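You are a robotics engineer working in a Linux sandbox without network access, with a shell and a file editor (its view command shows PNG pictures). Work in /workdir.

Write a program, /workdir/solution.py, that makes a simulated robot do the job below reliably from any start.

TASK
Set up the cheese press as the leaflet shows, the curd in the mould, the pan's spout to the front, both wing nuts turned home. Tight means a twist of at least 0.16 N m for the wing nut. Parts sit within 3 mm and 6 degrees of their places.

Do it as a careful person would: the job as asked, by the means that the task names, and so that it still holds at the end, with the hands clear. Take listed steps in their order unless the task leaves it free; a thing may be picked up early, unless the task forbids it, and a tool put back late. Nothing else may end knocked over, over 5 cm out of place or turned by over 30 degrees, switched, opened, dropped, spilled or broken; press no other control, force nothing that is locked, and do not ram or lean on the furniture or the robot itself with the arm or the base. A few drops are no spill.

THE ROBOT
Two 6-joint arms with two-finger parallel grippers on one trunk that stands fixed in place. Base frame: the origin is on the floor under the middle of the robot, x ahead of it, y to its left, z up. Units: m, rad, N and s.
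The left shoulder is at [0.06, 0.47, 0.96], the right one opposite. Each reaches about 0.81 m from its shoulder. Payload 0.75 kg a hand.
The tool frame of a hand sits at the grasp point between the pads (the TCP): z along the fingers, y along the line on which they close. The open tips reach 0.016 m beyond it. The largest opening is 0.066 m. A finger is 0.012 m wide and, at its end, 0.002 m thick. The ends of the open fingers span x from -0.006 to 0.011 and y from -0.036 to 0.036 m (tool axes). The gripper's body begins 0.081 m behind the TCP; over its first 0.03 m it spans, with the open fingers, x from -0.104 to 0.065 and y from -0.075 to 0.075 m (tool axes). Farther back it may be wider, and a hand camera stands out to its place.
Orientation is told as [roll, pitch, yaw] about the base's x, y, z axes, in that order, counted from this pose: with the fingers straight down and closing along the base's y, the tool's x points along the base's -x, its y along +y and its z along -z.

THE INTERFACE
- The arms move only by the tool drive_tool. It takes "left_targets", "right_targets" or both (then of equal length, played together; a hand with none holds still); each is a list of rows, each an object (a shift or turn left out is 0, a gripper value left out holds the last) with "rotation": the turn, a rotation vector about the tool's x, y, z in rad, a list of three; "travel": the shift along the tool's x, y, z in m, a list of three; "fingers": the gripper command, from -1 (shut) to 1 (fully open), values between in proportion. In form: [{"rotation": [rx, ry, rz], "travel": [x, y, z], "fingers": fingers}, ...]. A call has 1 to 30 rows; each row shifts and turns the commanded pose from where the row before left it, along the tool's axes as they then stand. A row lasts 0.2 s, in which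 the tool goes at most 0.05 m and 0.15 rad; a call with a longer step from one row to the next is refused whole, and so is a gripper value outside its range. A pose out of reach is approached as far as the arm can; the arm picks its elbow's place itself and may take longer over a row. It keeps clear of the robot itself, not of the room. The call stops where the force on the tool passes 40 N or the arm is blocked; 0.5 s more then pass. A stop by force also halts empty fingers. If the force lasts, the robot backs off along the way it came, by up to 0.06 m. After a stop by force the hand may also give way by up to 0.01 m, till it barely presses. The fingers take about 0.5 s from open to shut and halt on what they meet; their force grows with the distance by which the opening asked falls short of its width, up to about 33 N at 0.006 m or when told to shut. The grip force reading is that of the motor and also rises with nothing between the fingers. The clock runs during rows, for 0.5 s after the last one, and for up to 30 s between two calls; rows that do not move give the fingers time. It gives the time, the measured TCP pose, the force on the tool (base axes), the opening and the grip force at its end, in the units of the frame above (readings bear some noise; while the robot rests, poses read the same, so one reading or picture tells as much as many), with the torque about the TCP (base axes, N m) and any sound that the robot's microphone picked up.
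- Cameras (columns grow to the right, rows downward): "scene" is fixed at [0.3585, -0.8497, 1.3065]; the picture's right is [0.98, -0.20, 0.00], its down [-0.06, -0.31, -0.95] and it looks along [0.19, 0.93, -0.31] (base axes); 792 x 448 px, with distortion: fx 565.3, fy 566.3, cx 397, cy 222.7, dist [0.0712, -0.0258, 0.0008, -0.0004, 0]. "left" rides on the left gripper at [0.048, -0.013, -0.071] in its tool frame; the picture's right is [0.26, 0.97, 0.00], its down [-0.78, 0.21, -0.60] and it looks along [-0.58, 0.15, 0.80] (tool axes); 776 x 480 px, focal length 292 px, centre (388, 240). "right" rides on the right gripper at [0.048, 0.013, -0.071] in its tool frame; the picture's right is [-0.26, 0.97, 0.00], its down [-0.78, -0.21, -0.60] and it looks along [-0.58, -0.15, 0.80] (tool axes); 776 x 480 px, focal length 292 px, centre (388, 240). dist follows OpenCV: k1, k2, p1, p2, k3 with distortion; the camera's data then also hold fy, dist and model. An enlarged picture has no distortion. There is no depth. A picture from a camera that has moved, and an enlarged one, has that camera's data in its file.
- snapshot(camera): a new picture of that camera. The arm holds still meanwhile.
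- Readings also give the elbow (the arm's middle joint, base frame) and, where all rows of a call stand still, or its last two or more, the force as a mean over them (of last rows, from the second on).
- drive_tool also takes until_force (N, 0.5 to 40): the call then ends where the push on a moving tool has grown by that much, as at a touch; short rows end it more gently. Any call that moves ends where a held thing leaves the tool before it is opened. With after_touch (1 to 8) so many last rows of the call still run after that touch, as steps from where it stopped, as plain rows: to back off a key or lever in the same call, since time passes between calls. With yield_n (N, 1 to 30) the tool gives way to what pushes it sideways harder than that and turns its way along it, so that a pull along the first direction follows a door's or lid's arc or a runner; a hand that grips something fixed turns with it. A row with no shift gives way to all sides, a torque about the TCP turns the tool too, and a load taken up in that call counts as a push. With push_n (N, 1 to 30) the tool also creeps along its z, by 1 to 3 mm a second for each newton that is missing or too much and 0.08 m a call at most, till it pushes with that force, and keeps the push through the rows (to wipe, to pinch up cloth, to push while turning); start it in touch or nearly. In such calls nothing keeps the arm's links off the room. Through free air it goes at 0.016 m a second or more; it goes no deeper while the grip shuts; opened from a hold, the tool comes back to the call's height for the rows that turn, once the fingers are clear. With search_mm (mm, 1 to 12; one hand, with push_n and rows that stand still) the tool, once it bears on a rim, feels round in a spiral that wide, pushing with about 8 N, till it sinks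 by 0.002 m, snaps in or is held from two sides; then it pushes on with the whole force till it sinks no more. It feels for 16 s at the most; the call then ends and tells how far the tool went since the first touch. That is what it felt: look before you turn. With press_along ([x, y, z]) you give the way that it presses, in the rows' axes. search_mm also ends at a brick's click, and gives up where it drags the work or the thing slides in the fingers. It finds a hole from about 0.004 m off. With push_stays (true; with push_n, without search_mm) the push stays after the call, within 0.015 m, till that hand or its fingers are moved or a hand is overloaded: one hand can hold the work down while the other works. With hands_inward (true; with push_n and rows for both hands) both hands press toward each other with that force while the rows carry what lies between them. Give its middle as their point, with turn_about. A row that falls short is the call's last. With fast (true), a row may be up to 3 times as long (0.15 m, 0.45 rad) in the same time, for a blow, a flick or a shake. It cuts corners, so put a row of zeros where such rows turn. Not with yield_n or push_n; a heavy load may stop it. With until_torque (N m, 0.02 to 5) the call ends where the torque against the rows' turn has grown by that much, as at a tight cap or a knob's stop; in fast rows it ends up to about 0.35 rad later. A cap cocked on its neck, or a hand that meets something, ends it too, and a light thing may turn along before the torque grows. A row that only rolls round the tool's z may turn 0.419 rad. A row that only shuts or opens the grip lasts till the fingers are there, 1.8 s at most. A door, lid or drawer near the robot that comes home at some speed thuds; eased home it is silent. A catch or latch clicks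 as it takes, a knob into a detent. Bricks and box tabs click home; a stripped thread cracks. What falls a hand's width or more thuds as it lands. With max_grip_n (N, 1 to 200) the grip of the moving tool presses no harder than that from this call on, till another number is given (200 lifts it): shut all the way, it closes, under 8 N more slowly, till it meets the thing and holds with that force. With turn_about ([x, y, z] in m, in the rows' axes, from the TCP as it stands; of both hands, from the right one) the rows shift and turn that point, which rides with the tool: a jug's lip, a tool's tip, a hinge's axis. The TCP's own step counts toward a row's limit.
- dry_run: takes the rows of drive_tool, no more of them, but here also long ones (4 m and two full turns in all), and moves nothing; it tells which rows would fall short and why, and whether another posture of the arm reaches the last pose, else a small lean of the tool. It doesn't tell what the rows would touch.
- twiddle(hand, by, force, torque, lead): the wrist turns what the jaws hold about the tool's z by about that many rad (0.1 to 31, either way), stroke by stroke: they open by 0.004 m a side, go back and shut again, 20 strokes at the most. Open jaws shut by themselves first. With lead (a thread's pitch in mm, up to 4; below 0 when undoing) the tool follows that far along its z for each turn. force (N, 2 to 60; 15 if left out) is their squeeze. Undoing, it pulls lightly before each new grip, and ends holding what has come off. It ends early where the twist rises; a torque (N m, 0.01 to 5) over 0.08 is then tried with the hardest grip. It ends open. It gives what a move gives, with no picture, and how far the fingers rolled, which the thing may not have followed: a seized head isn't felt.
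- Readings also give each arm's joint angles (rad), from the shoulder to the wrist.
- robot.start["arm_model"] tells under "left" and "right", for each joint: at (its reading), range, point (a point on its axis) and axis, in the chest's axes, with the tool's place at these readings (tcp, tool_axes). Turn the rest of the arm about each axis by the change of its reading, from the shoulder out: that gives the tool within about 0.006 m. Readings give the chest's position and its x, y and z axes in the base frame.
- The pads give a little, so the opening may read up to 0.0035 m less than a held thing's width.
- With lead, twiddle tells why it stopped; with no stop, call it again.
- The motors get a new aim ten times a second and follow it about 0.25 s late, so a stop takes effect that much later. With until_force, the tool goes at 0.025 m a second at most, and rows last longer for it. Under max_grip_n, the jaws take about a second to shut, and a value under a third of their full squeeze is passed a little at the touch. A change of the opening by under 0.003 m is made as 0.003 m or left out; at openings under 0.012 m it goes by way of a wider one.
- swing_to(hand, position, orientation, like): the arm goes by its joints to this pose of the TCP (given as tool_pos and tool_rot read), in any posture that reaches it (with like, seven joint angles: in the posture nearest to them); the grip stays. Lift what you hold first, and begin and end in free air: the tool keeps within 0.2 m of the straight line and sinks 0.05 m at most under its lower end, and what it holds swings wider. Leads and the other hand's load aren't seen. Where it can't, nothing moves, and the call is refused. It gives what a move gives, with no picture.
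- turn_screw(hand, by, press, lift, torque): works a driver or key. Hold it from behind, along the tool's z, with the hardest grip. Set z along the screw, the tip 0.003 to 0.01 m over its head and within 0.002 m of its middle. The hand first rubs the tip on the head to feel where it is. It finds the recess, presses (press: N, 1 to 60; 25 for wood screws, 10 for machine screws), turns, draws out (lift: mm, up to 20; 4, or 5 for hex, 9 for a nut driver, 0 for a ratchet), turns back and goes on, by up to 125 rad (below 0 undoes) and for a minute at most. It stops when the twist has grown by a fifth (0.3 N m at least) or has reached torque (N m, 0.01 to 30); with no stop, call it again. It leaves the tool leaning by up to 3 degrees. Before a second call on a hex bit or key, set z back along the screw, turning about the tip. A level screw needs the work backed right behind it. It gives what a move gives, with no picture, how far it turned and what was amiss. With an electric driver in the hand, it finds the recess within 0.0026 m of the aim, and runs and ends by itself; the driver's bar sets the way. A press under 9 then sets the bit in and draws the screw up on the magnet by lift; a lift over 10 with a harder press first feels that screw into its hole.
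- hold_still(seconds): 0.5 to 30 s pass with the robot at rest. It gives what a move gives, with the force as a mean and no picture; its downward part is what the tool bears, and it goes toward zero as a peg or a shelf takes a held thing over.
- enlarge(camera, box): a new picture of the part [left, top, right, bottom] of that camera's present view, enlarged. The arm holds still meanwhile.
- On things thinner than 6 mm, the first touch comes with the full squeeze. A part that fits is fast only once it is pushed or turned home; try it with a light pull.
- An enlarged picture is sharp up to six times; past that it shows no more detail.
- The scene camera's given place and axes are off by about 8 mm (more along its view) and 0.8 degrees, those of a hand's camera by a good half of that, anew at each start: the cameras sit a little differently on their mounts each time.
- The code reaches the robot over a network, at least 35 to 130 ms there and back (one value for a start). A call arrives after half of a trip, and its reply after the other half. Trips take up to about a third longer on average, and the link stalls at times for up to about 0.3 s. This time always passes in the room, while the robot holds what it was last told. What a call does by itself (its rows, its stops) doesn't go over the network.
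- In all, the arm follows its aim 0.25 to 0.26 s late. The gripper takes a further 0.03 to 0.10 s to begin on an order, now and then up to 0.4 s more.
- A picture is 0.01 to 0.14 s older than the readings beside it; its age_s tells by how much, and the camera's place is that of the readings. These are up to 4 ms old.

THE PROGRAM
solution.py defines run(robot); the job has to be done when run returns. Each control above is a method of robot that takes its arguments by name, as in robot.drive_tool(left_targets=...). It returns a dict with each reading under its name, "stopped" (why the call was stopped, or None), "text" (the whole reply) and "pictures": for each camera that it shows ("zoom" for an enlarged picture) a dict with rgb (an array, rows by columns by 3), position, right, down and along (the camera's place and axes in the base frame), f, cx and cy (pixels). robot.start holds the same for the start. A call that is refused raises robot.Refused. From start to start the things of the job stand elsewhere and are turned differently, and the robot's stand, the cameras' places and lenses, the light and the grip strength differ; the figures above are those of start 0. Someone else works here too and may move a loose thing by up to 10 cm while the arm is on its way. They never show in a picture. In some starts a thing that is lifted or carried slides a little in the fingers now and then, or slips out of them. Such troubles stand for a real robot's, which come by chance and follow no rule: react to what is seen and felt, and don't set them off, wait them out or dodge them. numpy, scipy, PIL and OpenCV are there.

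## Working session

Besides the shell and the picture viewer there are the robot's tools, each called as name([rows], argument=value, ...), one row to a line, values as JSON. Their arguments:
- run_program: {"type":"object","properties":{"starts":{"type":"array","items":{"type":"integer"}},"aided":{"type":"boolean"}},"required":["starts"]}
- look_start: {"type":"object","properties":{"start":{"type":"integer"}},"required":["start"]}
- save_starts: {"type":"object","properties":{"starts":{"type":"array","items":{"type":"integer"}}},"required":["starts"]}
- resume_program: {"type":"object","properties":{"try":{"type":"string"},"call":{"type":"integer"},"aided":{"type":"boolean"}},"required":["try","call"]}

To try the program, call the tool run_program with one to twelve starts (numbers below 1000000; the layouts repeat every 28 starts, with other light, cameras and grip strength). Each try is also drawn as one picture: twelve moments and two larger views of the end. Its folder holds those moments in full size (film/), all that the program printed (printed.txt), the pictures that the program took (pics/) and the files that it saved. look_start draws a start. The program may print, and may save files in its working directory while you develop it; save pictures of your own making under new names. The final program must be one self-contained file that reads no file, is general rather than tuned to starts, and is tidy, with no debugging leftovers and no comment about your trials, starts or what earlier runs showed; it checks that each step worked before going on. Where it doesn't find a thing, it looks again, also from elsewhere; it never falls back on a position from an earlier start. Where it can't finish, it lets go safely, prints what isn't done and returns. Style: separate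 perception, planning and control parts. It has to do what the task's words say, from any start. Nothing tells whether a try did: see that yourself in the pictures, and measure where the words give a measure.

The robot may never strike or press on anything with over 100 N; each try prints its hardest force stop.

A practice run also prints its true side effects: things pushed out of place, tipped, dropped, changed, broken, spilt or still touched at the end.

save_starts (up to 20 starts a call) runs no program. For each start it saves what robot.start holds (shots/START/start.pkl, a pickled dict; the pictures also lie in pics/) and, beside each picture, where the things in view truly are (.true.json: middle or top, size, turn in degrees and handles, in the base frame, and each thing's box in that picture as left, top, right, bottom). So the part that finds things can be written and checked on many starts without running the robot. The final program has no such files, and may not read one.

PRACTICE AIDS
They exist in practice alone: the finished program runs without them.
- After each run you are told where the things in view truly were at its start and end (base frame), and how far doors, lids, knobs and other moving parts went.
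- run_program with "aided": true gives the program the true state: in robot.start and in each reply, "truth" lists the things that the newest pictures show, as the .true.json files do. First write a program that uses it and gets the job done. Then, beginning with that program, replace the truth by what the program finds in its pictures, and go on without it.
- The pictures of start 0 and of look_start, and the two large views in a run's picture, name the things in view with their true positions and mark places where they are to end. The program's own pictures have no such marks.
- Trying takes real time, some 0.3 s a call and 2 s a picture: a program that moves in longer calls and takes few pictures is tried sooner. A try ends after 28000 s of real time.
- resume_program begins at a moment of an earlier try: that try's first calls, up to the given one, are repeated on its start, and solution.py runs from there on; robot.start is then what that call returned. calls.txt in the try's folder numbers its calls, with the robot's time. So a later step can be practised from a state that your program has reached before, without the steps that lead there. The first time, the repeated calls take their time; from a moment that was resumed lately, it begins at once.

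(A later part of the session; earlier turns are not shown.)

run_program(starts=[3], aided=true)

```text
start 3: the program ran to its end; ended at 3 s after 11 calls; force stops 0; side effects: none; picture: runs/003_start3/film.png
truly, at the start (base frame, m): press base middle [0.506, -0.035, 1.032], turned -91.0 degrees; drip pan middle [0.508, 0.4, 0.934], turned -90.0 degrees; draining grid middle [0.534, 0.178, 0.942], turned 104.0 degrees; cheese mould middle [0.385, 0.215, 0.962], turned -90.0 degrees; wrapped curd middle [0.375, 0.33, 0.952], turned -90.0 degrees; follower disc middle [0.393, 0.516, 0.929], turned 6.0 degrees; pusher block middle [0.352, -0.485, 0.957], turned -97.0 degrees; pressure bar middle [0.563, -0.424, 0.935], turned 92.0 degrees; press spring middle [0.577, -0.228, 0.945], turned 80.0 degrees; spring washer middle [0.465, -0.354, 0.935], turned -91.0 degrees; press spring middle [0.428, -0.474, 0.945], turned 46.0 degrees; spring washer middle [0.464, -0.419, 0.935], turned -91.0 degrees; wing nut middle [0.411, -0.218, 0.934], turned 146.0 degrees; wing nut middle [0.391, -0.375, 0.934], turned 53.0 degrees; dairy board middle [0.46, 0.315, 0.92], turned -90.0 degrees; press parts board middle [0.465, -0.334, 0.928], turned -91.0 degrees
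truly, at the end (base frame, m): press base middle [0.506, -0.035, 1.032], turned -91.0 degrees; drip pan middle [0.508, 0.4, 0.934], turned -90.0 degrees; draining grid middle [0.534, 0.178, 0.942], turned 104.0 degrees; cheese mould middle [0.385, 0.215, 0.962], turned -90.0 degrees; wrapped curd middle [0.375, 0.33, 0.952], turned -90.0 degrees; follower disc middle [0.393, 0.516, 0.929], turned 6.0 degrees; pusher block middle [0.352, -0.485, 0.957], turned -97.0 degrees; pressure bar middle [0.563, -0.424, 0.935], turned 92.0 degrees; press spring middle [0.577, -0.228, 0.945], turned 80.0 degrees; spring washer middle [0.465, -0.354, 0.935], turned -91.0 degrees; press spring middle [0.428, -0.474, 0.945], turned 46.0 degrees; spring washer middle [0.464, -0.419, 0.935], turned -91.0 degrees; wing nut middle [0.411, -0.218, 0.934], turned 146.0 degrees; wing nut middle [0.391, -0.375, 0.934], turned 53.0 degrees; dairy board middle [0.46, 0.315, 0.92], turned -90.0 degrees; press parts board middle [0.465, -0.334, 0.928], turned -91.0 degrees
5832,  0.    ]), 'down': array([-0.1454, -0.2025, -0.9684]), 'along': array([ 0.5648,  0.7867, -0.2493]), 'f': 950.1, 'cx': 154.9, 'cy': 196.1, 'age_s': 0.036}
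leaf_a (447, 792, 3) {'position': array([-0.0398, -0.9442,  1.2824]), 'right': array([ 0.8124, -0.5832,  0.    ]), 'down': array([-0.1454, -0.2025, -0.9684]), 'along': array([ 0.5648,  0.7867, -0.2493]), 'f': 2654.2, 'cx': -263.4, 'cy': 414.3, 'age_s': 0.028}
leaf_b (447, 792, 3) {'position': array([-0.0398, -0.9442,  1.2824]), 'right': array([ 0.8124, -0.5832,  0.    ]), 'down': array([-0.1454, -0.2025, -0.9684]), 'along': array([ 0.5648,  0.7867, -0.2493]), 'f': 2227.1, 'cx': -651.8, 'cy': 345.5, 'age_s': 0.037}
leaf_c (447, 792, 3) {'position': array([-0.0398, -0.9442,  1.2824]), 'right': array([ 0.8124, -0.5832,  0.    ]), 'down': array([-0.1454, -0.2025, -0.9684]), 'along': array([ 0.5648,  0.7867, -0.2493]), 'f': 2652.2, 'cx': -174.4, 'cy': 146.2, 'age_s': 0.025}
leaf_d (447, 792, 3) {'position': array([-0.0398, -0.9442,  1.2824]), 'right': array([ 0.8124, -0.5832,  0.    ]), 'down': array([-0.1454, -0.2025, -0.9684]), 'along': array([ 0.5648,  0.7867, -0.2493]), 'f': 2669.2, 'cx': -751.6, 'cy': 101.7, 'age_s': 0.038}
leaf_e (447, 792, 3) {'position': array([-0.0398, -0.9442,  1.2824]), 'right': array([ 0.8124, -0.5832,  0.    ]), 'down': array([-0.1454, -0.2025, -0.9684]), 'along': array([ 0.5648,  0.7867, -0.2493]), 'f': 2262.9, 'cx': -202.0, 'cy': -51.1, 'age_s': 0.043}
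base (447, 792, 3) {'position': array([-0.0398, -0.9442,  1.2824]), 'right': array([ 0.8124, -0.5832,  0.    ]), 'down': array([-0.1454, -0.2025, -0.9684]), 'along': array([ 0.5648,  0.7867, -0.2493]), 'f': 1561.5, 'cx': 493.1, 'cy': 243.7, 'age_s': 0.045}
dairy (447, 792, 3) {'position': array([-0.0398, -0.9442,  1.2824]), 'right': array([ 0.8124, -0.5832,  0.    ]), 'down': array([-0.1454, -0.2025, -0.9684]), 'along': array([ 0.5648,  0.7867, -0.2493]), 'f': 2498.3, 'cx': 990.1, 'cy': 234.8, 'age_s': 0.034}
parts (447, 792, 3) {'position': array([-0.0398, -0.9442,  1.2824]), 'right': array([ 0.8124, -0.5832,  0.    ]), 'down': array([-0.1454, -0.2025, -0.9684]), 'along': array([ 0.5648,  0.7867, -0.2493]), 'f': 1781.0, 'cx': 401.8, 'cy': -111.8, 'age_s': 0.022}
parts2 (447, 792, 3) {'position': array([-0.0398, -0.9442,  1.2824]), 'right': array([ 0.8124, -0.5832,  0.    ]), 'down': array([-0.1454, -0.2025, -0.9684]), 'along': array([ 0.5648,  0.7867, -0.2493]), 'f': 1778.1, 'cx': -29.6, 'cy': -110.7, 'age_s': 0.045}
taken
```

```bash
cd /workdir; ls -R runs/003_start3 | head -60; cat runs/003_start3/calls.txt; cd runs/003_start3; python3 -c "
from PIL import Image
n=['leaf_a','leaf_b','leaf_c','leaf_d','leaf_e','leaf_all']
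W=Image.new('RGB',(2*792,3*447))
for i,k in enumerate(n): W.paste(Image.open(k+'.png'),((i%2)*792,(i//2)*447))
W.save('/workdir/pics/leaf.png')
n=['base','dairy','parts','parts2']
W=Image.new('RGB',(2*792,2*447))
for i,k in enumerate(n): W.paste(Image.open(k+'.png'),((i%2)*792,(i//2)*447))
W.save('/workdir/pics/parts.png')
"
```

```text
runs/003_start3:
base.png
calls.txt
dairy.png
film
film.png
leaf_a.png
leaf_all.png
leaf_b.png
leaf_c.png
leaf_d.png
leaf_e.png
parts.png
parts2.png
pics
printed.txt
solution.py

runs/003_start3/film:
00_0s.png
01_0s.png
02_0s.png
03_0s.png
04_0s.png
05_0s.png
06_3s.png
07_3s.png
08_3s.png
09_3s.png
10_3s.png
11_3s.png

runs/003_start3/pics:
000_left.json
000_left.png
000_right.json
000_right.png
000_scene.json
000_scene.png
001_zoom.json
001_zoom.png
002_zoom.json
002_zoom.png
003_zoom.json
003_zoom.png
004_zoom.json
004_zoom.png
005_zoom.json
005_zoom.png
006_zoom.json
006_zoom.png
007_zoom.json
007_zoom.png
008_zoom.json
008_zoom.png
009_zoom.json
009_zoom.png
010_zoom.json
010_zoom.png
011_right.json
1 0.1 s enlarge
2 0.3 s enlarge
3 0.7 s enlarge
4 0.9 s enlarge
5 1.2 s enlarge
6 1.6 s enlarge
7 1.8 s enlarge
8 2.1 s enlarge
9 2.4 s enlarge
10 2.7 s enlarge
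11 3.0 s snapshot
```

View /workdir/pics/leaf.png

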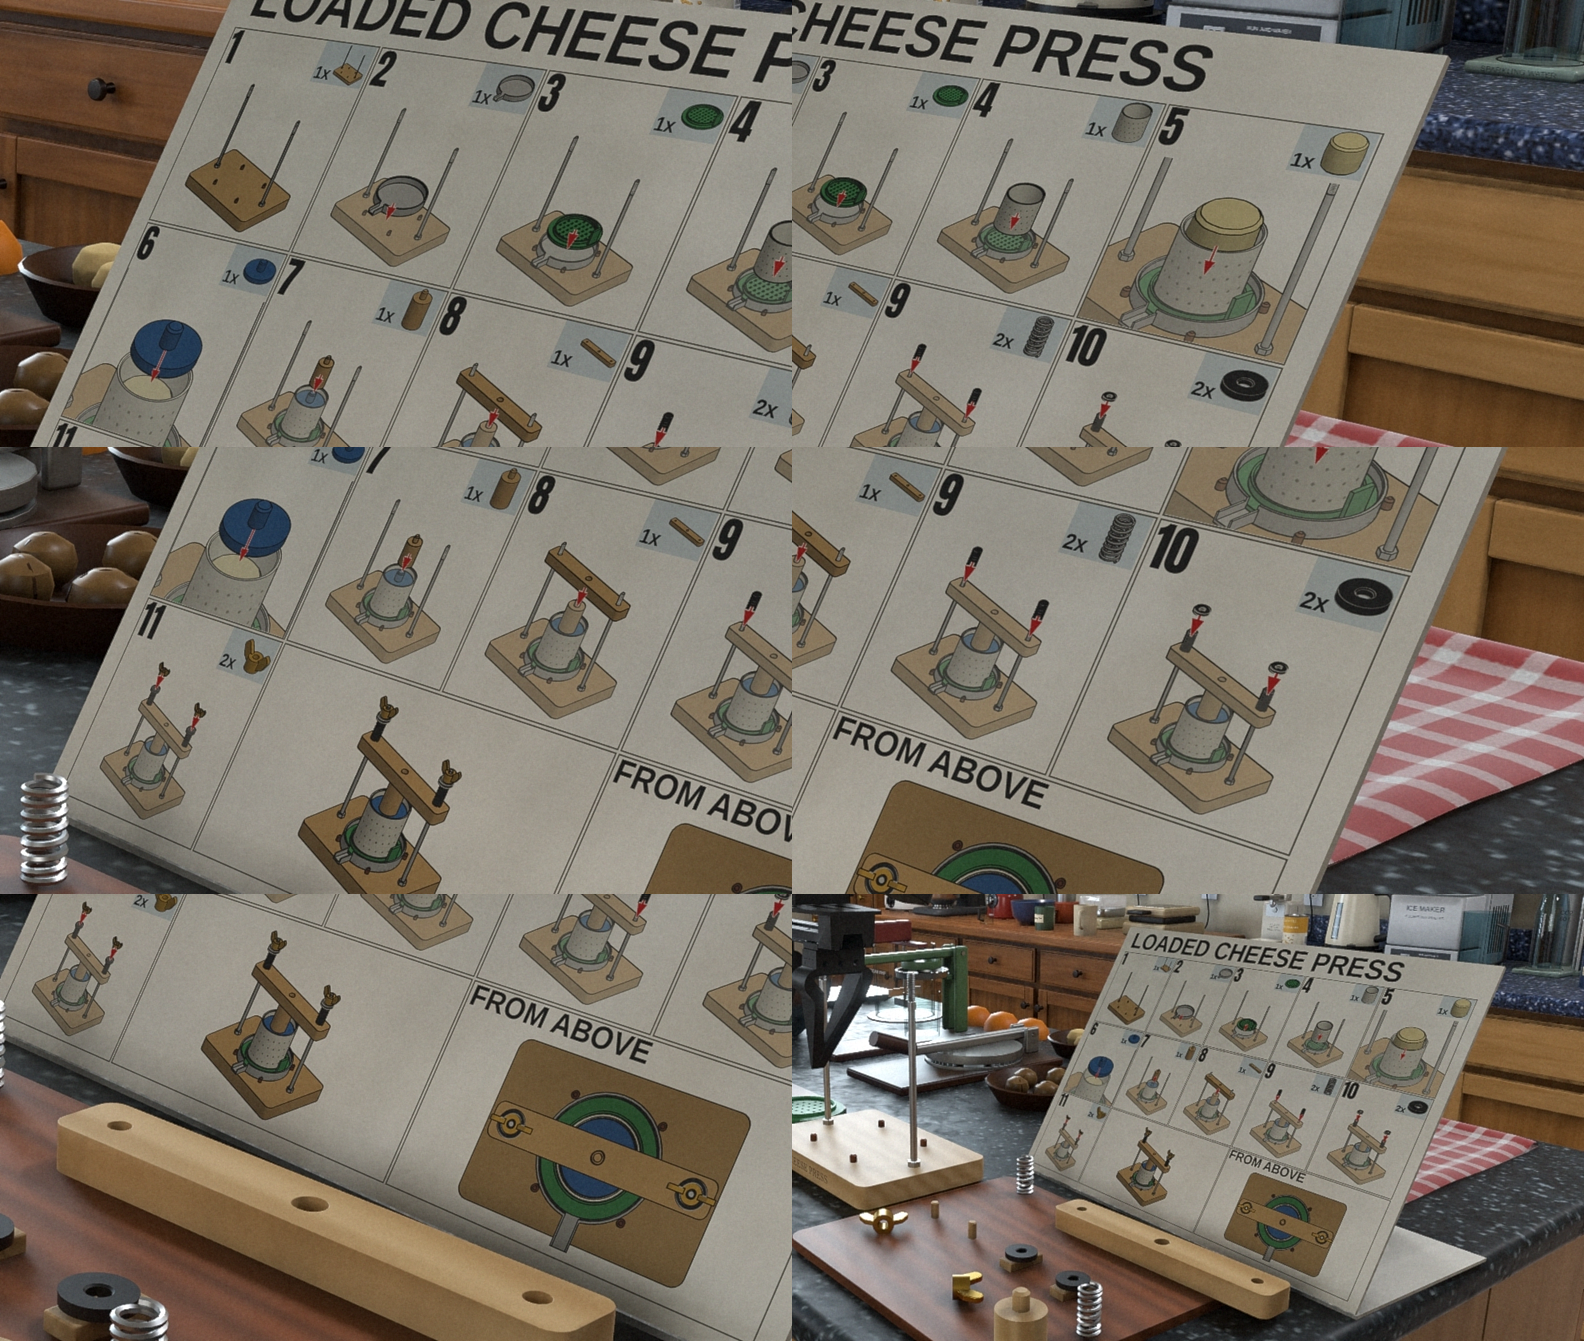

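View /workdir/pics/parts.png

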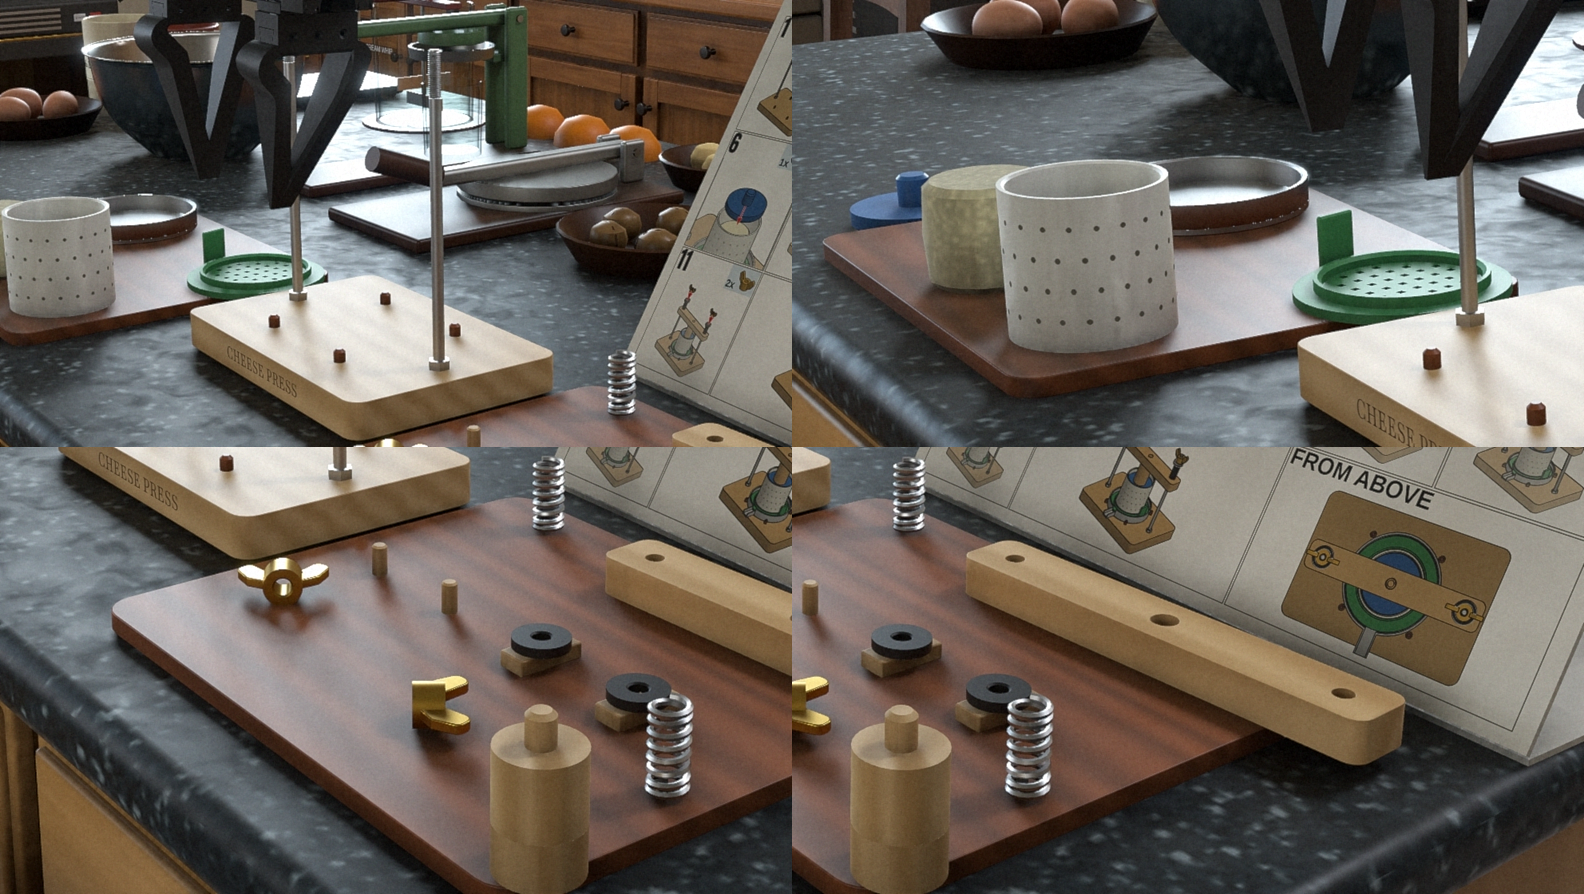

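```bash
cd /workdir; python3 -c "
import json, numpy as np
for nm in ['press base','drip pan','draining grid','cheese mould','wrapped curd','follower disc','pusher block','pressure bar','press spring','spring washer','wing nut']:
    print('##',nm)
    out=[]
    for s in range(28):
        t=json.load(open(f'shots/{s}/pics/000_scene.true.json'))['things']
        out.append('%d:'%s+' '.join('(%d,%d,%d|%d,%d)'%(*np.round(np.array(o['centre'])*1000),o['yaw'],o['tilt']) for o in t if o['name']==nm))
    print('  '.join(out))
"
```

```text
## press base
0:(567,145,1032|-114,0)  1:(534,95,1032|-178,0)  2:(573,105,1032|-92,0)  3:(506,-35,1032|-91,0)  4:(583,-121,1032|174,0)  5:(539,129,1032|-84,0)  6:(574,165,1032|179,0)  7:(441,-12,1032|-6,0)  8:(481,123,1032|-88,0)  9:(451,134,1032|153,0)  10:(478,166,1032|-154,0)  11:(524,97,1032|31,0)  12:(517,-46,1032|-1,0)  13:(519,123,1032|-68,0)  14:(560,-80,1032|-90,0)  15:(533,84,1032|17,0)  16:(431,138,1032|49,0)  17:(485,-35,1032|-7,0)  18:(480,172,1032|170,0)  19:(558,131,1032|156,0)  20:(481,65,1032|96,0)  21:(543,105,1032|26,0)  22:(435,134,1032|-63,0)  23:(443,-72,1032|-2,0)  24:(531,40,1032|-22,0)  25:(447,19,1032|155,0)  26:(436,-10,1032|101,0)  27:(508,55,1032|-176,0)
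## drip pan
0:(601,557,934|-90,0)  1:(496,479,934|-92,0)  2:(520,523,934|108,0)  3:(508,400,934|-90,0)  4:(511,328,934|-82,0)  5:(552,556,934|-93,0)  6:(505,604,934|170,0)  7:(509,420,934|-88,0)  8:(576,537,934|152,0)  9:(507,552,934|-9,0)  10:(508,572,934|-94,0)  11:(558,500,934|-90,0)  12:(570,369,934|-12,0)  13:(565,567,934|-98,0)  14:(608,350,934|-90,0)  15:(554,467,934|-92,0)  16:(499,568,934|-94,0)  17:(496,381,934|149,0)  18:(526,605,934|83,0)  19:(604,539,934|-92,0)  20:(493,507,934|-86,0)  21:(513,518,934|-89,0)  22:(511,559,934|-97,0)  23:(488,356,934|-90,0)  24:(509,444,934|-90,0)  25:(509,448,934|-91,0)  26:(543,387,934|-89,0)  27:(506,447,934|-96,0)
## draining grid
0:(678,382,942|-87,0)  1:(503,282,942|-137,0)  2:(508,348,942|-97,0)  3:(534,178,942|104,0)  4:(586,154,942|-138,0)  5:(556,356,942|91,0)  6:(537,345,942|-76,0)  7:(591,206,942|-139,0)  8:(586,342,942|101,0)  9:(512,367,942|-21,0)  10:(575,391,942|-127,0)  11:(664,334,939|178,8)  12:(523,199,942|-4,0)  13:(581,391,942|-78,0)  14:(677,119,942|-98,0)  15:(618,313,942|-174,0)  16:(576,413,942|160,0)  17:(609,189,941|110,10)  18:(554,449,942|-170,0)  19:(663,386,942|-107,0)  20:(518,293,942|-161,0)  21:(597,308,942|7,0)  22:(586,398,941|136,10)  23:(535,101,940|11,9)  24:(592,258,942|-128,0)  25:(590,285,942|127,0)  26:(638,164,942|161,0)  27:(563,265,942|73,0)
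## cheese mould
0:(458,374,962|139,0)  1:(369,314,962|-178,0)  2:(364,352,962|-1,0)  3:(385,215,962|-90,0)  4:(414,145,962|85,0)  5:(419,378,962|-93,0)  6:(370,432,962|-102,0)  7:(404,254,962|10,0)  8:(386,379,962|-103,0)  9:(372,365,962|-89,0)  10:(371,397,962|-94,0)  11:(435,315,962|-90,0)  12:(392,203,962|-99,0)  13:(418,400,962|-98,0)  14:(485,165,962|-90,0)  15:(426,285,962|-92,0)  16:(362,393,962|-94,0)  17:(395,174,962|-86,0)  18:(399,407,962|-85,0)  19:(459,352,962|106,0)  20:(383,314,962|-86,0)  21:(398,321,962|91,0)  22:(366,390,962|-97,0)  23:(377,180,962|170,0)  24:(368,274,962|110,0)  25:(383,265,962|-91,0)  26:(425,199,962|-89,0)  27:(365,274,962|-96,0)
## wrapped curd
0:(468,487,952|-90,0)  1:(360,414,952|-92,0)  2:(366,467,952|-4,0)  3:(375,330,952|-90,0)  4:(388,241,952|-82,0)  5:(415,493,952|-93,0)  6:(383,547,952|-102,0)  7:(378,346,952|-88,0)  8:(402,493,952|-103,0)  9:(359,480,952|-89,0)  10:(342,517,952|19,0)  11:(403,442,952|114,0)  12:(378,332,952|92,0)  13:(404,530,952|-137,0)  14:(475,280,952|-90,0)  15:(419,400,952|-92,0)  16:(361,509,952|-94,0)  17:(357,301,952|-2,0)  18:(379,510,952|-84,0)  19:(447,461,952|166,0)  20:(347,433,952|163,0)  21:(382,446,952|-89,0)  22:(345,493,952|71,0)  23:(344,283,952|16,0)  24:(316,392,951|121,21)  25:(375,380,952|-91,0)  26:(397,299,952|62,0)  27:(366,390,952|-96,0)
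## follower disc
0:(430,602,939|50,0)  1:(372,580,935|-179,11)  2:(373,597,939|30,0)  3:(393,516,929|6,0)  4:(368,389,938|175,17)  5:(422,654,936|4,12)  6:(388,709,936|-138,13)  7:(315,443,937|-53,14)  8:(432,609,939|115,0)  9:(314,613,939|-82,0)  10:(360,676,936|-14,12)  11:(424,591,936|-152,12)  12:(394,475,937|86,14)  13:(409,672,937|34,15)  14:(467,469,929|-161,0)  15:(391,572,935|41,10)  16:(321,657,938|-32,17)  17:(338,437,938|-87,16)  18:(326,611,939|-118,0)  19:(414,575,937|-165,15)  20:(349,605,934|-151,9)  21:(334,567,939|156,0)  22:(365,658,938|-126,16)  23:(317,425,939|-6,0)  24:(327,550,934|-165,9)  25:(346,497,939|-70,0)  26:(378,398,939|-8,0)  27:(379,554,935|-24,11)
## pusher block
0:(446,-113,957|-49,0)  1:(293,-53,933|-169,90)  2:(384,-85,957|178,0)  3:(352,-485,957|-97,0)  4:(403,-357,957|104,0)  5:(466,-117,957|-9,0)  6:(418,97,933|3,90)  7:(330,-301,957|152,0)  8:(417,-102,957|169,0)  9:(402,-86,957|103,0)  10:(557,-288,957|167,0)  11:(407,-115,957|-149,0)  12:(425,-205,957|72,0)  13:(377,-204,957|10,0)  14:(700,-186,933|-21,90)  15:(501,-225,957|7,0)  16:(398,-338,957|64,0)  17:(394,-193,957|-46,0)  18:(349,-20,957|-112,0)  19:(513,-134,957|157,0)  20:(362,-167,957|10,0)  21:(404,-125,957|172,0)  22:(446,-76,957|-51,0)  23:(426,-295,957|89,0)  24:(341,-384,957|11,0)  25:(326,-153,933|2,90)  26:(523,-541,933|179,90)  27:(331,-131,957|-56,0)
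## pressure bar
0:(644,-208,935|-93,0)  1:(538,-283,935|-89,0)  2:(509,-267,935|94,0)  3:(563,-424,935|92,0)  4:(571,-429,935|97,0)  5:(468,-367,933|-166,11)  6:(524,-118,935|-89,0)  7:(549,-325,935|-87,0)  8:(541,-158,935|84,0)  9:(551,-242,935|83,0)  10:(585,-138,935|90,0)  11:(624,-242,935|83,0)  12:(537,-452,935|95,0)  13:(595,-195,935|-90,0)  14:(632,-409,935|-89,0)  15:(598,-401,935|73,0)  16:(553,-195,935|-90,0)  17:(529,-363,935|93,0)  18:(556,-182,935|-95,0)  19:(640,-252,935|-96,0)  20:(534,-259,935|-95,0)  21:(537,-240,935|-108,0)  22:(541,-215,935|-90,0)  23:(312,-356,931|-87,21)  24:(536,-323,935|-87,0)  25:(539,-336,935|-88,0)  26:(582,-266,935|-94,0)  27:(539,-275,935|-89,0)
## press spring
0:(414,-193,935|90,0) (397,-304,923|-96,90)  1:(495,-131,945|-26,0) (395,-180,945|-113,0)  2:(578,-128,945|-60,0) (396,-149,945|100,0)  3:(577,-228,945|80,0) (428,-474,945|46,0)  4:(314,-271,935|163,0) (327,-591,945|61,0)  5:(361,-49,935|80,0) (625,-117,945|-176,0)  6:(517,-288,945|-89,0) (581,-184,945|-71,0)  7:(318,-388,935|-135,0) (459,-173,945|-163,0)  8:(398,-308,945|58,0) (609,-184,923|-98,90)  9:(480,-369,935|-165,0) (314,-213,945|-121,0)  10:(348,-20,935|150,0) (436,-175,945|5,0)  11:(524,-76,945|136,0) (405,-397,935|-44,0)  12:(313,-372,945|125,0) (360,-215,945|-136,0)  13:(431,-179,945|22,0) (425,-78,945|13,0)  14:(513,-312,945|-166,0) (428,-224,923|2,90)  15:(366,-125,935|105,0) (354,-328,924|101,90)  16:(309,-60,923|95,90) (348,-172,945|40,0)  17:(307,-512,923|107,90) (313,-170,935|16,0)  18:(491,-242,945|-114,0) (335,-85,945|157,0)  19:(696,-136,945|11,0) (463,-111,945|157,0)  20:(397,-266,945|63,0) (574,-319,945|-70,0)  21:(396,-168,945|168,0) (415,-382,935|18,0)  22:(582,-61,945|-112,0) (327,-89,945|22,0)  23:(390,-484,945|-18,0) (504,-476,945|-80,0)  24:(497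,-136,923|-176,90) (398,-250,945|-122,0)  25:(489,-413,945|-51,0) (390,-335,945|59,0)  26:(460,-151,923|176,90) (547,-438,945|148,0)  27:(589,-328,945|-126,0) (493,-412,945|-103,0)
## spring washer
0:(558,-224,935|-93,0) (555,-288,935|-93,0)  1:(453,-304,935|-89,0) (454,-369,935|-89,0)  2:(438,-241,935|-93,0) (435,-306,935|-93,0)  3:(465,-354,935|-91,0) (464,-419,935|-91,0)  4:(460,-465,935|-90,0) (460,-530,935|-90,0)  5:(512,-216,935|-90,0) (513,-281,935|-90,0)  6:(473,-165,935|-90,0) (473,-230,935|-90,0)  7:(465,-349,935|-87,0) (468,-414,935|-87,0)  8:(449,-210,935|-95,0) (443,-274,935|-95,0)  9:(443,-197,935|-92,0) (440,-262,935|-92,0)  10:(460,-215,935|-90,0) (460,-280,935|-90,0)  11:(511,-246,935|-91,0) (510,-311,935|-91,0)  12:(443,-368,935|-92,0) (440,-433,935|-92,0)  13:(510,-215,935|-90,0) (510,-280,935|-90,0)  14:(547,-430,935|-89,0) (548,-495,935|-89,0)  15:(510,-315,935|-90,0) (510,-380,935|-90,0)  16:(468,-215,935|-90,0) (468,-280,935|-90,0)  17:(460,-365,935|-90,0) (460,-430,935|-90,0)  18:(451,-203,935|-96,0) (444,-267,935|-96,0)  19:(553,-262,935|-96,0) (546,-327,935|-96,0)  20:(448,-272,935|-95,0) (443,-337,935|-95,0)  21:(458,-231,935|-95,0) (453,-296,935|-95,0)  22:(456,-235,935|-90,0) (456,-300,935|-90,0)  23:(461,-372,935|-87,0) (464,-437,935|-87,0)  24:(452,-348,935|-87,0) (456,-412,935|-87,0)  25:(450,-405,935|-89,0) (451,-470,935|-89,0)  26:(511,-355,935|-92,0) (509,-420,935|-92,0)  27:(455,-297,935|-89,0) (456,-362,935|-89,0)
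## wing nut
0:(475,-208,934|128,90) (470,-274,937|-93,0)  1:(367,-265,937|-89,0) (346,-354,934|37,90)  2:(335,-249,934|-146,90) (344,-311,934|-48,90)  3:(411,-218,934|146,90) (391,-375,934|53,90)  4:(373,-433,934|56,90) (391,-516,934|-94,90)  5:(422,-211,934|39,90) (428,-272,937|-90,0)  6:(382,-9,934|1,90) (388,-220,937|-90,0)  7:(378,-313,937|-87,0) (404,-489,934|21,90)  8:(358,-158,934|175,90) (326,-297,934|-153,90)  9:(360,-153,937|-92,0) (338,-317,934|49,90)  10:(360,-163,934|54,90) (353,-372,925|-85,90)  11:(447,-228,934|-44,90) (432,-344,934|-124,90)  12:(343,-313,934|78,90) (349,-442,934|-132,90)  13:(421,-274,934|157,90) (443,-370,925|-76,90)  14:(462,-392,937|-89,0) (465,-560,934|-99,90)  15:(444,-193,934|-55,90) (454,-355,934|74,90)  16:(383,-176,937|-90,0) (371,-243,934|-49,90)  17:(386,-417,934|-150,90) (406,-527,927|174,0)  18:(380,-135,934|28,90) (371,-312,934|34,90)  19:(473,-213,937|-96,0) (471,-279,934|53,90)  20:(355,-246,934|91,90) (355,-392,934|1,90)  21:(393,-214,934|-21,90) (373,-309,934|174,90)  22:(371,-196,937|-90,0) (375,-286,934|121,90)  23:(385,-238,934|-169,90) (393,-412,934|35,90)  24:(333,-294,934|122,90) (360,-434,934|12,90)  25:(378,-415,934|20,90) (372,-518,934|104,90)  26:(428,-312,937|-92,0) (403,-420,934|136,90)  27:(369,-259,937|-89,0) (386,-453,924|19,90)
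```

look_start(start=8)

```text
time_s: 0.0
left_tool_pos: [0.309, 0.1724, 1.1597]
left_tool_rot: [0.012, 0.008, -0.002]
left_force: [0.9, -0.2, 0.0]
left_moment: [0.0, 0.05, 0.01]
left_width: 0.066
left_finger_force: 0.2
left_joint angles: [0.874, 0.187, 0.0, 0.988, 0.0, 1.983, 0.871]
left_elbow: [0.1329, 0.382, 1.2441]
right_tool_pos: [0.2665, -0.1111, 1.1391]
right_tool_rot: [-0.012, 0.007, 0.005]
right_force: [-0.6, 0.8, -0.1]
right_moment: [-0.01, -0.04, 0.02]
right_width: 0.066
right_finger_force: 0.0
right_joint angles: [1.049, 0.265, 0.0, 0.948, 0.002, 1.943, 1.044]
right_elbow: [0.128, -0.3519, 1.2341]
chest position: [-0.0, 0.0001, 0.96]
chest axes: [[1.0, 0.0, 0.0], [0.0, 1.0, 0.0], [0.0, 0.0, 1.0]]
pictures: runs/004_start8/pics/000_scene.png, runs/004_start8/pics/000_right.png, runs/004_start8/pics/000_left.png
```

View /workdir/runs/004_start8/pics/000_scene.png

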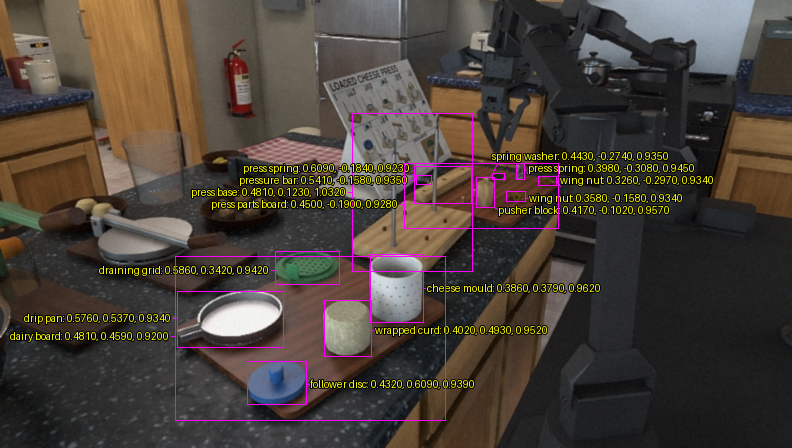

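View /workdir/runs/003_start3/film.png

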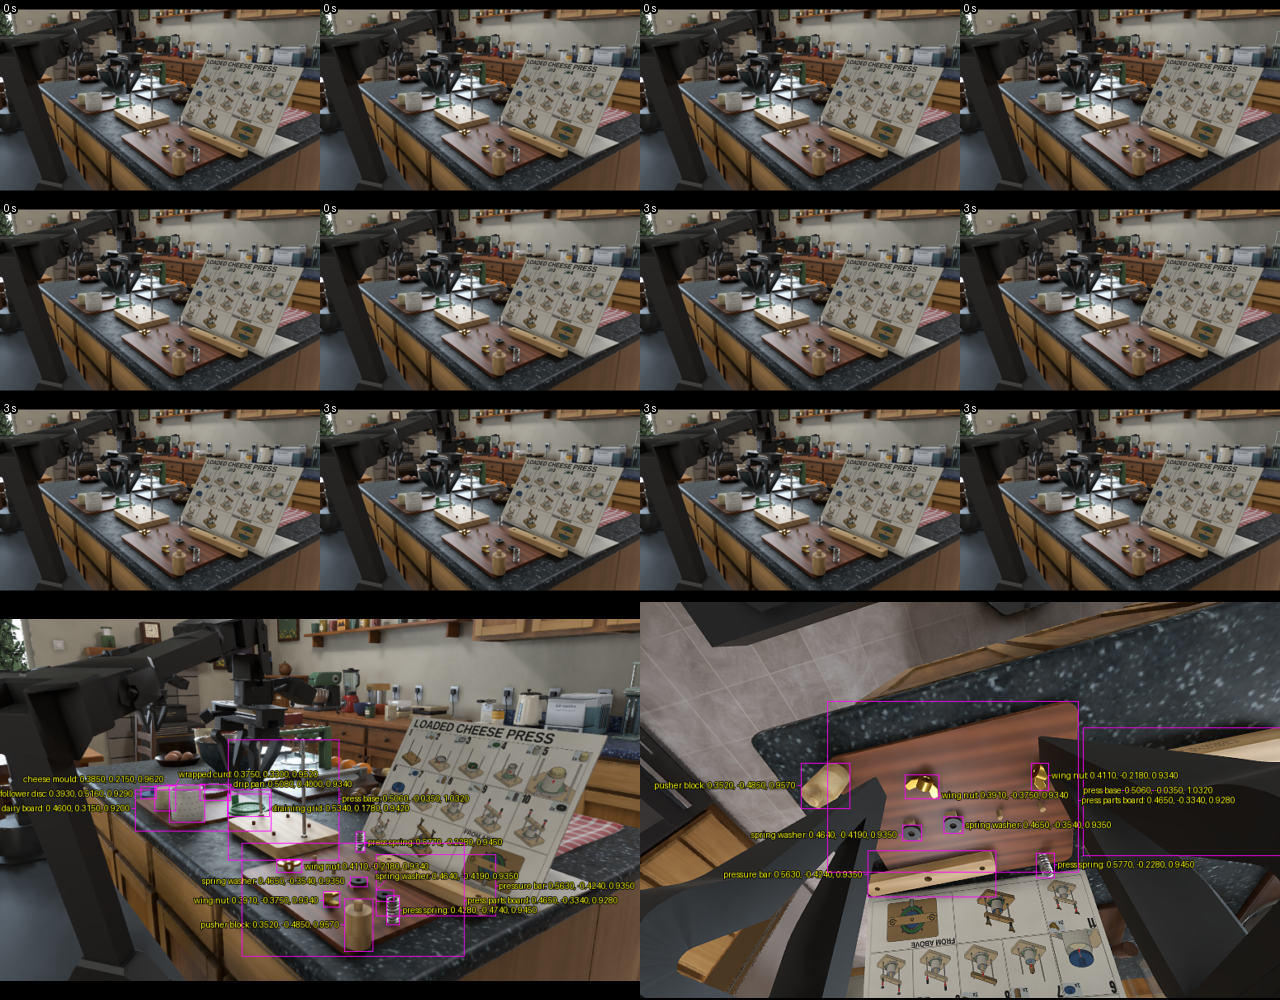

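```bash
cd /workdir; python3 -c "
import pickle
for s in range(28):
    d=pickle.load(open(f'shots/{s}/start.pkl','rb'))
    m=d['arm_model']
    print(s,d['left_tool_pos'],d['right_tool_pos'],d['left_tool_rot'],m['left']['point'][1],m['right']['point'][1],m['left']['axis'][0],m['right']['axis'][0], d['chest position'], d['pictures']['left']['f'], d['pictures']['right']['f'], 'dist' in d['pictures']['left'])
"; grep -A16 "== 8 " truth_all.txt | head -3; python3 -c "
import json
for s in range(28):
    t=json.load(open(f'/workdir/shots/{s}/pics/000_scene.true.json'))['things']
    print(s,[(o['name'][:5],o['centre'],o['yaw']) for o in t if 'board' in o['name']], set(tuple(o['size']) for o in t if o['name']=='press base'))
"
```

```text
0 [0.2488, 0.6595, 1.1325] [0.2715, -0.0981, 1.1387] [-0.014, 0.016, 0.002] [0.06, 0.47, 0.0] [0.06, -0.47, 0.0] [0.0, 0.0, -1.0] [0.0, 0.0, 1.0] [-0.0, -0.0, 0.96] 292.2 292.2 False
1 [0.2684, 0.1083, 1.1393] [0.2614, -0.1223, 1.1389] [0.01, 0.007, -0.004] [0.06, 0.47, 0.0] [0.06, -0.47, 0.0] [0.0, 0.0, -1.0] [0.0, 0.0, 1.0] [0.0, 0.0001, 0.9599] 292.2 292.2 False
2 [0.2577, 0.1316, 1.1398] [0.2674, -0.1091, 1.1385] [0.012, 0.006, -0.002] [0.06, 0.47, 0.0] [0.06, -0.47, 0.0] [0.0, 0.0, -1.0] [0.0, 0.0, 1.0] [-0.0, -0.0, 0.9601] 292.2 292.2 False
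3 [0.3972, 0.471, 1.1334] [0.2892, -0.3027, 1.1388] [0.0, 0.014, 0.002] [0.06, 0.47, 0.0] [0.06, -0.47, 0.0] [0.0, 0.0, -1.0] [0.0, 0.0, 1.0] [-0.0, -0.0, 0.96] 292.2 292.2 False
4 [0.3007, 0.4698, 1.1568] [0.259, -0.3289, 1.1869] [0.002, 0.012, 0.0] [0.06, 0.47, 0.0] [0.06, -0.47, 0.0] [0.0, 0.0, -1.0] [0.0, 0.0, 1.0] [-0.0001, 0.0, 0.96] 292.2 292.2 False
5 [0.2494, 0.6585, 1.1323] [0.265, -0.1143, 1.138] [-0.012, 0.018, 0.004] [0.06, 0.47, 0.0] [0.06, -0.47, 0.0] [0.0, 0.0, -1.0] [0.0, 0.0, 1.0] [0.0, 0.0, 0.9601] 292.2 292.2 False
6 [0.286, 0.2094, 1.1406] [0.2795, -0.073, 1.1386] [0.009, 0.005, 0.0] [0.06, 0.47, 0.0] [0.06, -0.47, 0.0] [0.0, 0.0, -1.0] [0.0, 0.0, 1.0] [-0.0002, 0.0001, 0.96] 292.2 292.2 False
7 [0.3968, 0.4691, 1.1341] [0.3255, -0.3178, 1.14] [0.002, 0.012, -0.002] [0.06, 0.47, 0.0] [0.06, -0.47, 0.0] [0.0, 0.0, -1.0] [0.0, 0.0, 1.0] [0.0003, -0.0002, 0.9599] 292.2 292.2 False
8 [0.309, 0.1724, 1.1597] [0.2665, -0.1111, 1.1391] [0.012, 0.008, -0.002] [0.06, 0.47, 0.0] [0.06, -0.47, 0.0] [0.0, 0.0, -1.0] [0.0, 0.0, 1.0] [-0.0, 0.0001, 0.96] 292.2 292.2 False
9 [0.2561, 0.1348, 1.139] [0.2715, -0.1, 1.139] [0.014, 0.009, -0.004] [0.06, 0.47, 0.0] [0.06, -0.47, 0.0] [0.0, 0.0, -1.0] [0.0, 0.0, 1.0] [0.0001, 0.0001, 0.9602] 292.2 292.2 False
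10 [0.2516, 0.6563, 1.1346] [0.2623, -0.1218, 1.1396] [-0.014, 0.014, 0.0] [0.06, 0.47, 0.0] [0.06, -0.47, 0.0] [0.0, 0.0, -1.0] [0.0, 0.0, 1.0] [0.0001, -0.0001, 0.96] 292.2 292.2 False
11 [0.2673, 0.1114, 1.139] [0.2605, -0.1254, 1.1396] [0.014, 0.005, -0.002] [0.06, 0.47, 0.0] [0.06, -0.47, 0.0] [0.0, 0.0, -1.0] [0.0, 0.0, 1.0] [-0.0001, -0.0, 0.9599] 292.2 292.2 False
12 [0.3966, 0.4709, 1.1345] [0.2714, -0.227, 1.1405] [0.0, 0.014, 0.0] [0.06, 0.47, 0.0] [0.06, -0.47, 0.0] [0.0, 0.0, -1.0] [0.0, 0.0, 1.0] [-0.0002, 0.0001, 0.9601] 292.2 292.2 False
13 [0.2583, 0.6484, 1.1321] [0.2524, -0.6553, 1.134] [-0.012, 0.017, 0.002] [0.06, 0.47, 0.0] [0.06, -0.47, 0.0] [0.0, 0.0, -1.0] [0.0, 0.0, 1.0] [0.0001, -0.0001, 0.9601] 292.2 292.2 False
14 [0.397, 0.47, 1.1348] [0.3089, -0.2822, 1.139] [0.0, 0.013, 0.002] [0.06, 0.47, 0.0] [0.06, -0.47, 0.0] [0.0, 0.0, -1.0] [0.0, 0.0, 1.0] [0.0001, 0.0001, 0.9601] 292.2 292.2 False
15 [0.2737, 0.0935, 1.1383] [0.2942, -0.1963, 1.1395] [0.014, 0.007, -0.001] [0.06, 0.47, 0.0] [0.06, -0.47, 0.0] [0.0, 0.0, -1.0] [0.0, 0.0, 1.0] [-0.0, 0.0001, 0.9602] 292.2 292.2 False
16 [0.2601, 0.6471, 1.1344] [0.2662, -0.112, 1.139] [-0.014, 0.016, 0.002] [0.06, 0.47, 0.0] [0.06, -0.47, 0.0] [0.0, 0.0, -1.0] [0.0, 0.0, 1.0] [0.0001, 0.0, 0.96] 292.2 292.2 False
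17 [0.3972, 0.4693, 1.1344] [0.3168, -0.2734, 1.1403] [0.0, 0.014, 0.0] [0.06, 0.47, 0.0] [0.06, -0.47, 0.0] [0.0, 0.0, -1.0] [0.0, 0.0, 1.0] [0.0002, 0.0, 0.9599] 292.2 292.2 False
18 [0.3097, 0.1709, 1.1392] [0.2773, -0.0806, 1.1385] [0.009, 0.009, -0.004] [0.06, 0.47, 0.0] [0.06, -0.47, 0.0] [0.0, 0.0, -1.0] [0.0, 0.0, 1.0] [-0.0001, -0.0, 0.9601] 292.2 292.2 False
19 [0.255, 0.6526, 1.1332] [0.256, -0.652, 1.1327] [-0.012, 0.016, 0.002] [0.06, 0.47, 0.0] [0.06, -0.47, 0.0] [0.0, 0.0, -1.0] [0.0, 0.0, 1.0] [-0.0001, 0.0002, 0.9599] 292.2 292.2 False
20 [0.2725, 0.0969, 1.1388] [0.2657, -0.1128, 1.1388] [0.014, 0.007, -0.005] [0.06, 0.47, 0.0] [0.06, -0.47, 0.0] [0.0, 0.0, -1.0] [0.0, 0.0, 1.0] [-0.0001, 0.0, 0.96] 292.2 292.2 False
21 [0.256, 0.1354, 1.1393] [0.3113, -0.1671, 1.1393] [0.013, 0.005, -0.001] [0.06, 0.47, 0.0] [0.06, -0.47, 0.0] [0.0, 0.0, -1.0] [0.0, 0.0, 1.0] [-0.0002, -0.0, 0.9601] 292.2 292.2 False
22 [0.2443, 0.6633, 1.1343] [0.2723, -0.0965, 1.1391] [-0.014, 0.014, 0.002] [0.06, 0.47, 0.0] [0.06, -0.47, 0.0] [0.0, 0.0, -1.0] [0.0, 0.0, 1.0] [-0.0001, 0.0001, 0.9601] 292.2 292.2 False
23 [0.3973, 0.4703, 1.1346] [0.2816, -0.2145, 1.14] [0.002, 0.014, 0.002] [0.06, 0.47, 0.0] [0.06, -0.47, 0.0] [0.0, 0.0, -1.0] [0.0, 0.0, 1.0] [-0.0001, 0.0001, 0.96] 292.2 292.2 False
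24 [0.3967, 0.4705, 1.1332] [0.2746, -0.2234, 1.14] [-0.003, 0.016, -0.002] [0.06, 0.47, 0.0] [0.06, -0.47, 0.0] [0.0, 0.0, -1.0] [0.0, 0.0, 1.0] [0.0001, -0.0, 0.9601] 292.2 292.2 False
25 [0.3006, 0.4696, 1.171] [0.2843, -0.2111, 1.1754] [0.0, 0.012, 0.002] [0.06, 0.47, 0.0] [0.06, -0.47, 0.0] [0.0, 0.0, -1.0] [0.0, 0.0, 1.0] [-0.0001, 0.0001, 0.9601] 292.2 292.2 False
26 [0.3972, 0.4707, 1.1345] [0.3454, -0.3293, 1.1398] [-0.002, 0.014, -0.002] [0.06, 0.47, 0.0] [0.06, -0.47, 0.0] [0.0, 0.0, -1.0] [0.0, 0.0, 1.0] [-0.0, -0.0001, 0.9601] 292.2 292.2 False
27 [0.2765, 0.0834, 1.139] [0.3058, -0.1772, 1.1394] [0.012, 0.009, -0.003] [0.06, 0.47, 0.0] [0.06, -0.47, 0.0] [0.0, 0.0, -1.0] [0.0, 0.0, 1.0] [0.0, -0.0, 0.9599] 292.2 292.2 False
== 8 [0.0247, 1.0448, 1.4059] [0.4352, -0.8027, -0.4076] 557.5
   press base         [0.481, 0.123, 1.032] [0.24, 0.16, 0.235] -88.0 0 [0.915, 1.15] 
   drip pan           [0.576, 0.537, 0.934] [0.12, 0.148, 0.018] 152.0 0 [0.925, 0.943] 
0 [('press', [0.559, -0.204, 0.928], -93.0), ('dairy', [0.552, 0.472, 0.92], -90.0)] {(0.24, 0.16, 0.235)}
1 [('press', [0.453, -0.284, 0.928], -89.0), ('dairy', [0.444, 0.396, 0.92], -92.0)] {(0.24, 0.16, 0.235)}
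2 [('press', [0.439, -0.221, 0.928], -93.0), ('dairy', [0.453, 0.431, 0.92], -97.0)] {(0.24, 0.16, 0.235)}
3 [('dairy', [0.46, 0.315, 0.92], -90.0), ('press', [0.465, -0.334, 0.928], -91.0)] {(0.24, 0.16, 0.235)}
4 [('press', [0.46, -0.445, 0.928], -90.0), ('dairy', [0.475, 0.237, 0.92], -82.0)] {(0.24, 0.16, 0.235)}
5 [('press', [0.512, -0.196, 0.928], -90.0), ('dairy', [0.499, 0.474, 0.92], -93.0)] {(0.24, 0.16, 0.235)}
6 [('press', [0.473, -0.145, 0.928], -90.0), ('dairy', [0.463, 0.515, 0.92], -102.0)] {(0.24, 0.16, 0.235)}
7 [('press', [0.464, -0.329, 0.928], -87.0), ('dairy', [0.464, 0.333, 0.92], -88.0)] {(0.24, 0.16, 0.235)}
8 [('press', [0.45, -0.19, 0.928], -95.0), ('dairy', [0.481, 0.459, 0.92], -103.0)] {(0.24, 0.16, 0.235)}
9 [('press', [0.444, -0.177, 0.928], -92.0), ('dairy', [0.445, 0.467, 0.92], -89.0)] {(0.24, 0.16, 0.235)}
10 [('press', [0.46, -0.195, 0.928], -90.0), ('dairy', [0.453, 0.491, 0.92], -94.0)] {(0.24, 0.16, 0.235)}
11 [('press', [0.512, -0.226, 0.928], -91.0)] {(0.24, 0.16, 0.235)}
12 [('dairy', [0.481, 0.29, 0.92], -99.0), ('press', [0.444, -0.348, 0.928], -92.0)] {(0.24, 0.16, 0.235)}
13 [('dairy', [0.506, 0.489, 0.92], -98.0)] {(0.24, 0.16, 0.235)}
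14 [('dairy', [0.56, 0.265, 0.92], -90.0), ('press', [0.547, -0.41, 0.928], -89.0)] {(0.24, 0.16, 0.235)}
15 [('press', [0.51, -0.295, 0.928], -90.0), ('dairy', [0.504, 0.383, 0.92], -92.0)] {(0.24, 0.16, 0.235)}
16 [('press', [0.468, -0.195, 0.928], -90.0), ('dairy', [0.445, 0.487, 0.92], -94.0)] {(0.24, 0.16, 0.235)}
17 [('press', [0.46, -0.345, 0.928], -90.0), ('dairy', [0.463, 0.279, 0.92], -86.0)] {(0.24, 0.16, 0.235)}
18 [('press', [0.453, -0.183, 0.928], -96.0)] {(0.24, 0.16, 0.235)}
19 [('dairy', [0.553, 0.456, 0.92], -92.0)] {(0.24, 0.16, 0.235)}
20 [('press', [0.449, -0.252, 0.928], -95.0), ('dairy', [0.451, 0.419, 0.92], -86.0)] {(0.24, 0.16, 0.235)}
21 [('press', [0.46, -0.211, 0.928], -95.0)] {(0.24, 0.16, 0.235)}
22 [('press', [0.456, -0.215, 0.928], -90.0), ('dairy', [0.453, 0.481, 0.92], -97.0)] {(0.24, 0.16, 0.235)}
23 [('dairy', [0.439, 0.272, 0.92], -90.0), ('press', [0.46, -0.352, 0.928], -87.0)] {(0.24, 0.16, 0.235)}
24 [('dairy', [0.461, 0.359, 0.92], -90.0), ('press', [0.451, -0.328, 0.928], -87.0)] {(0.24, 0.16, 0.235)}
25 [('dairy', [0.46, 0.363, 0.92], -91.0), ('press', [0.45, -0.385, 0.928], -89.0)] {(0.24, 0.16, 0.235)}
26 [('press', [0.512, -0.335, 0.928], -92.0), ('dairy', [0.497, 0.301, 0.92], -89.0)] {(0.24, 0.16, 0.235)}
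27 [('press', [0.454, -0.277, 0.928], -89.0), ('dairy', [0.45, 0.367, 0.92], -96.0)] {(0.24, 0.16, 0.235)}
```

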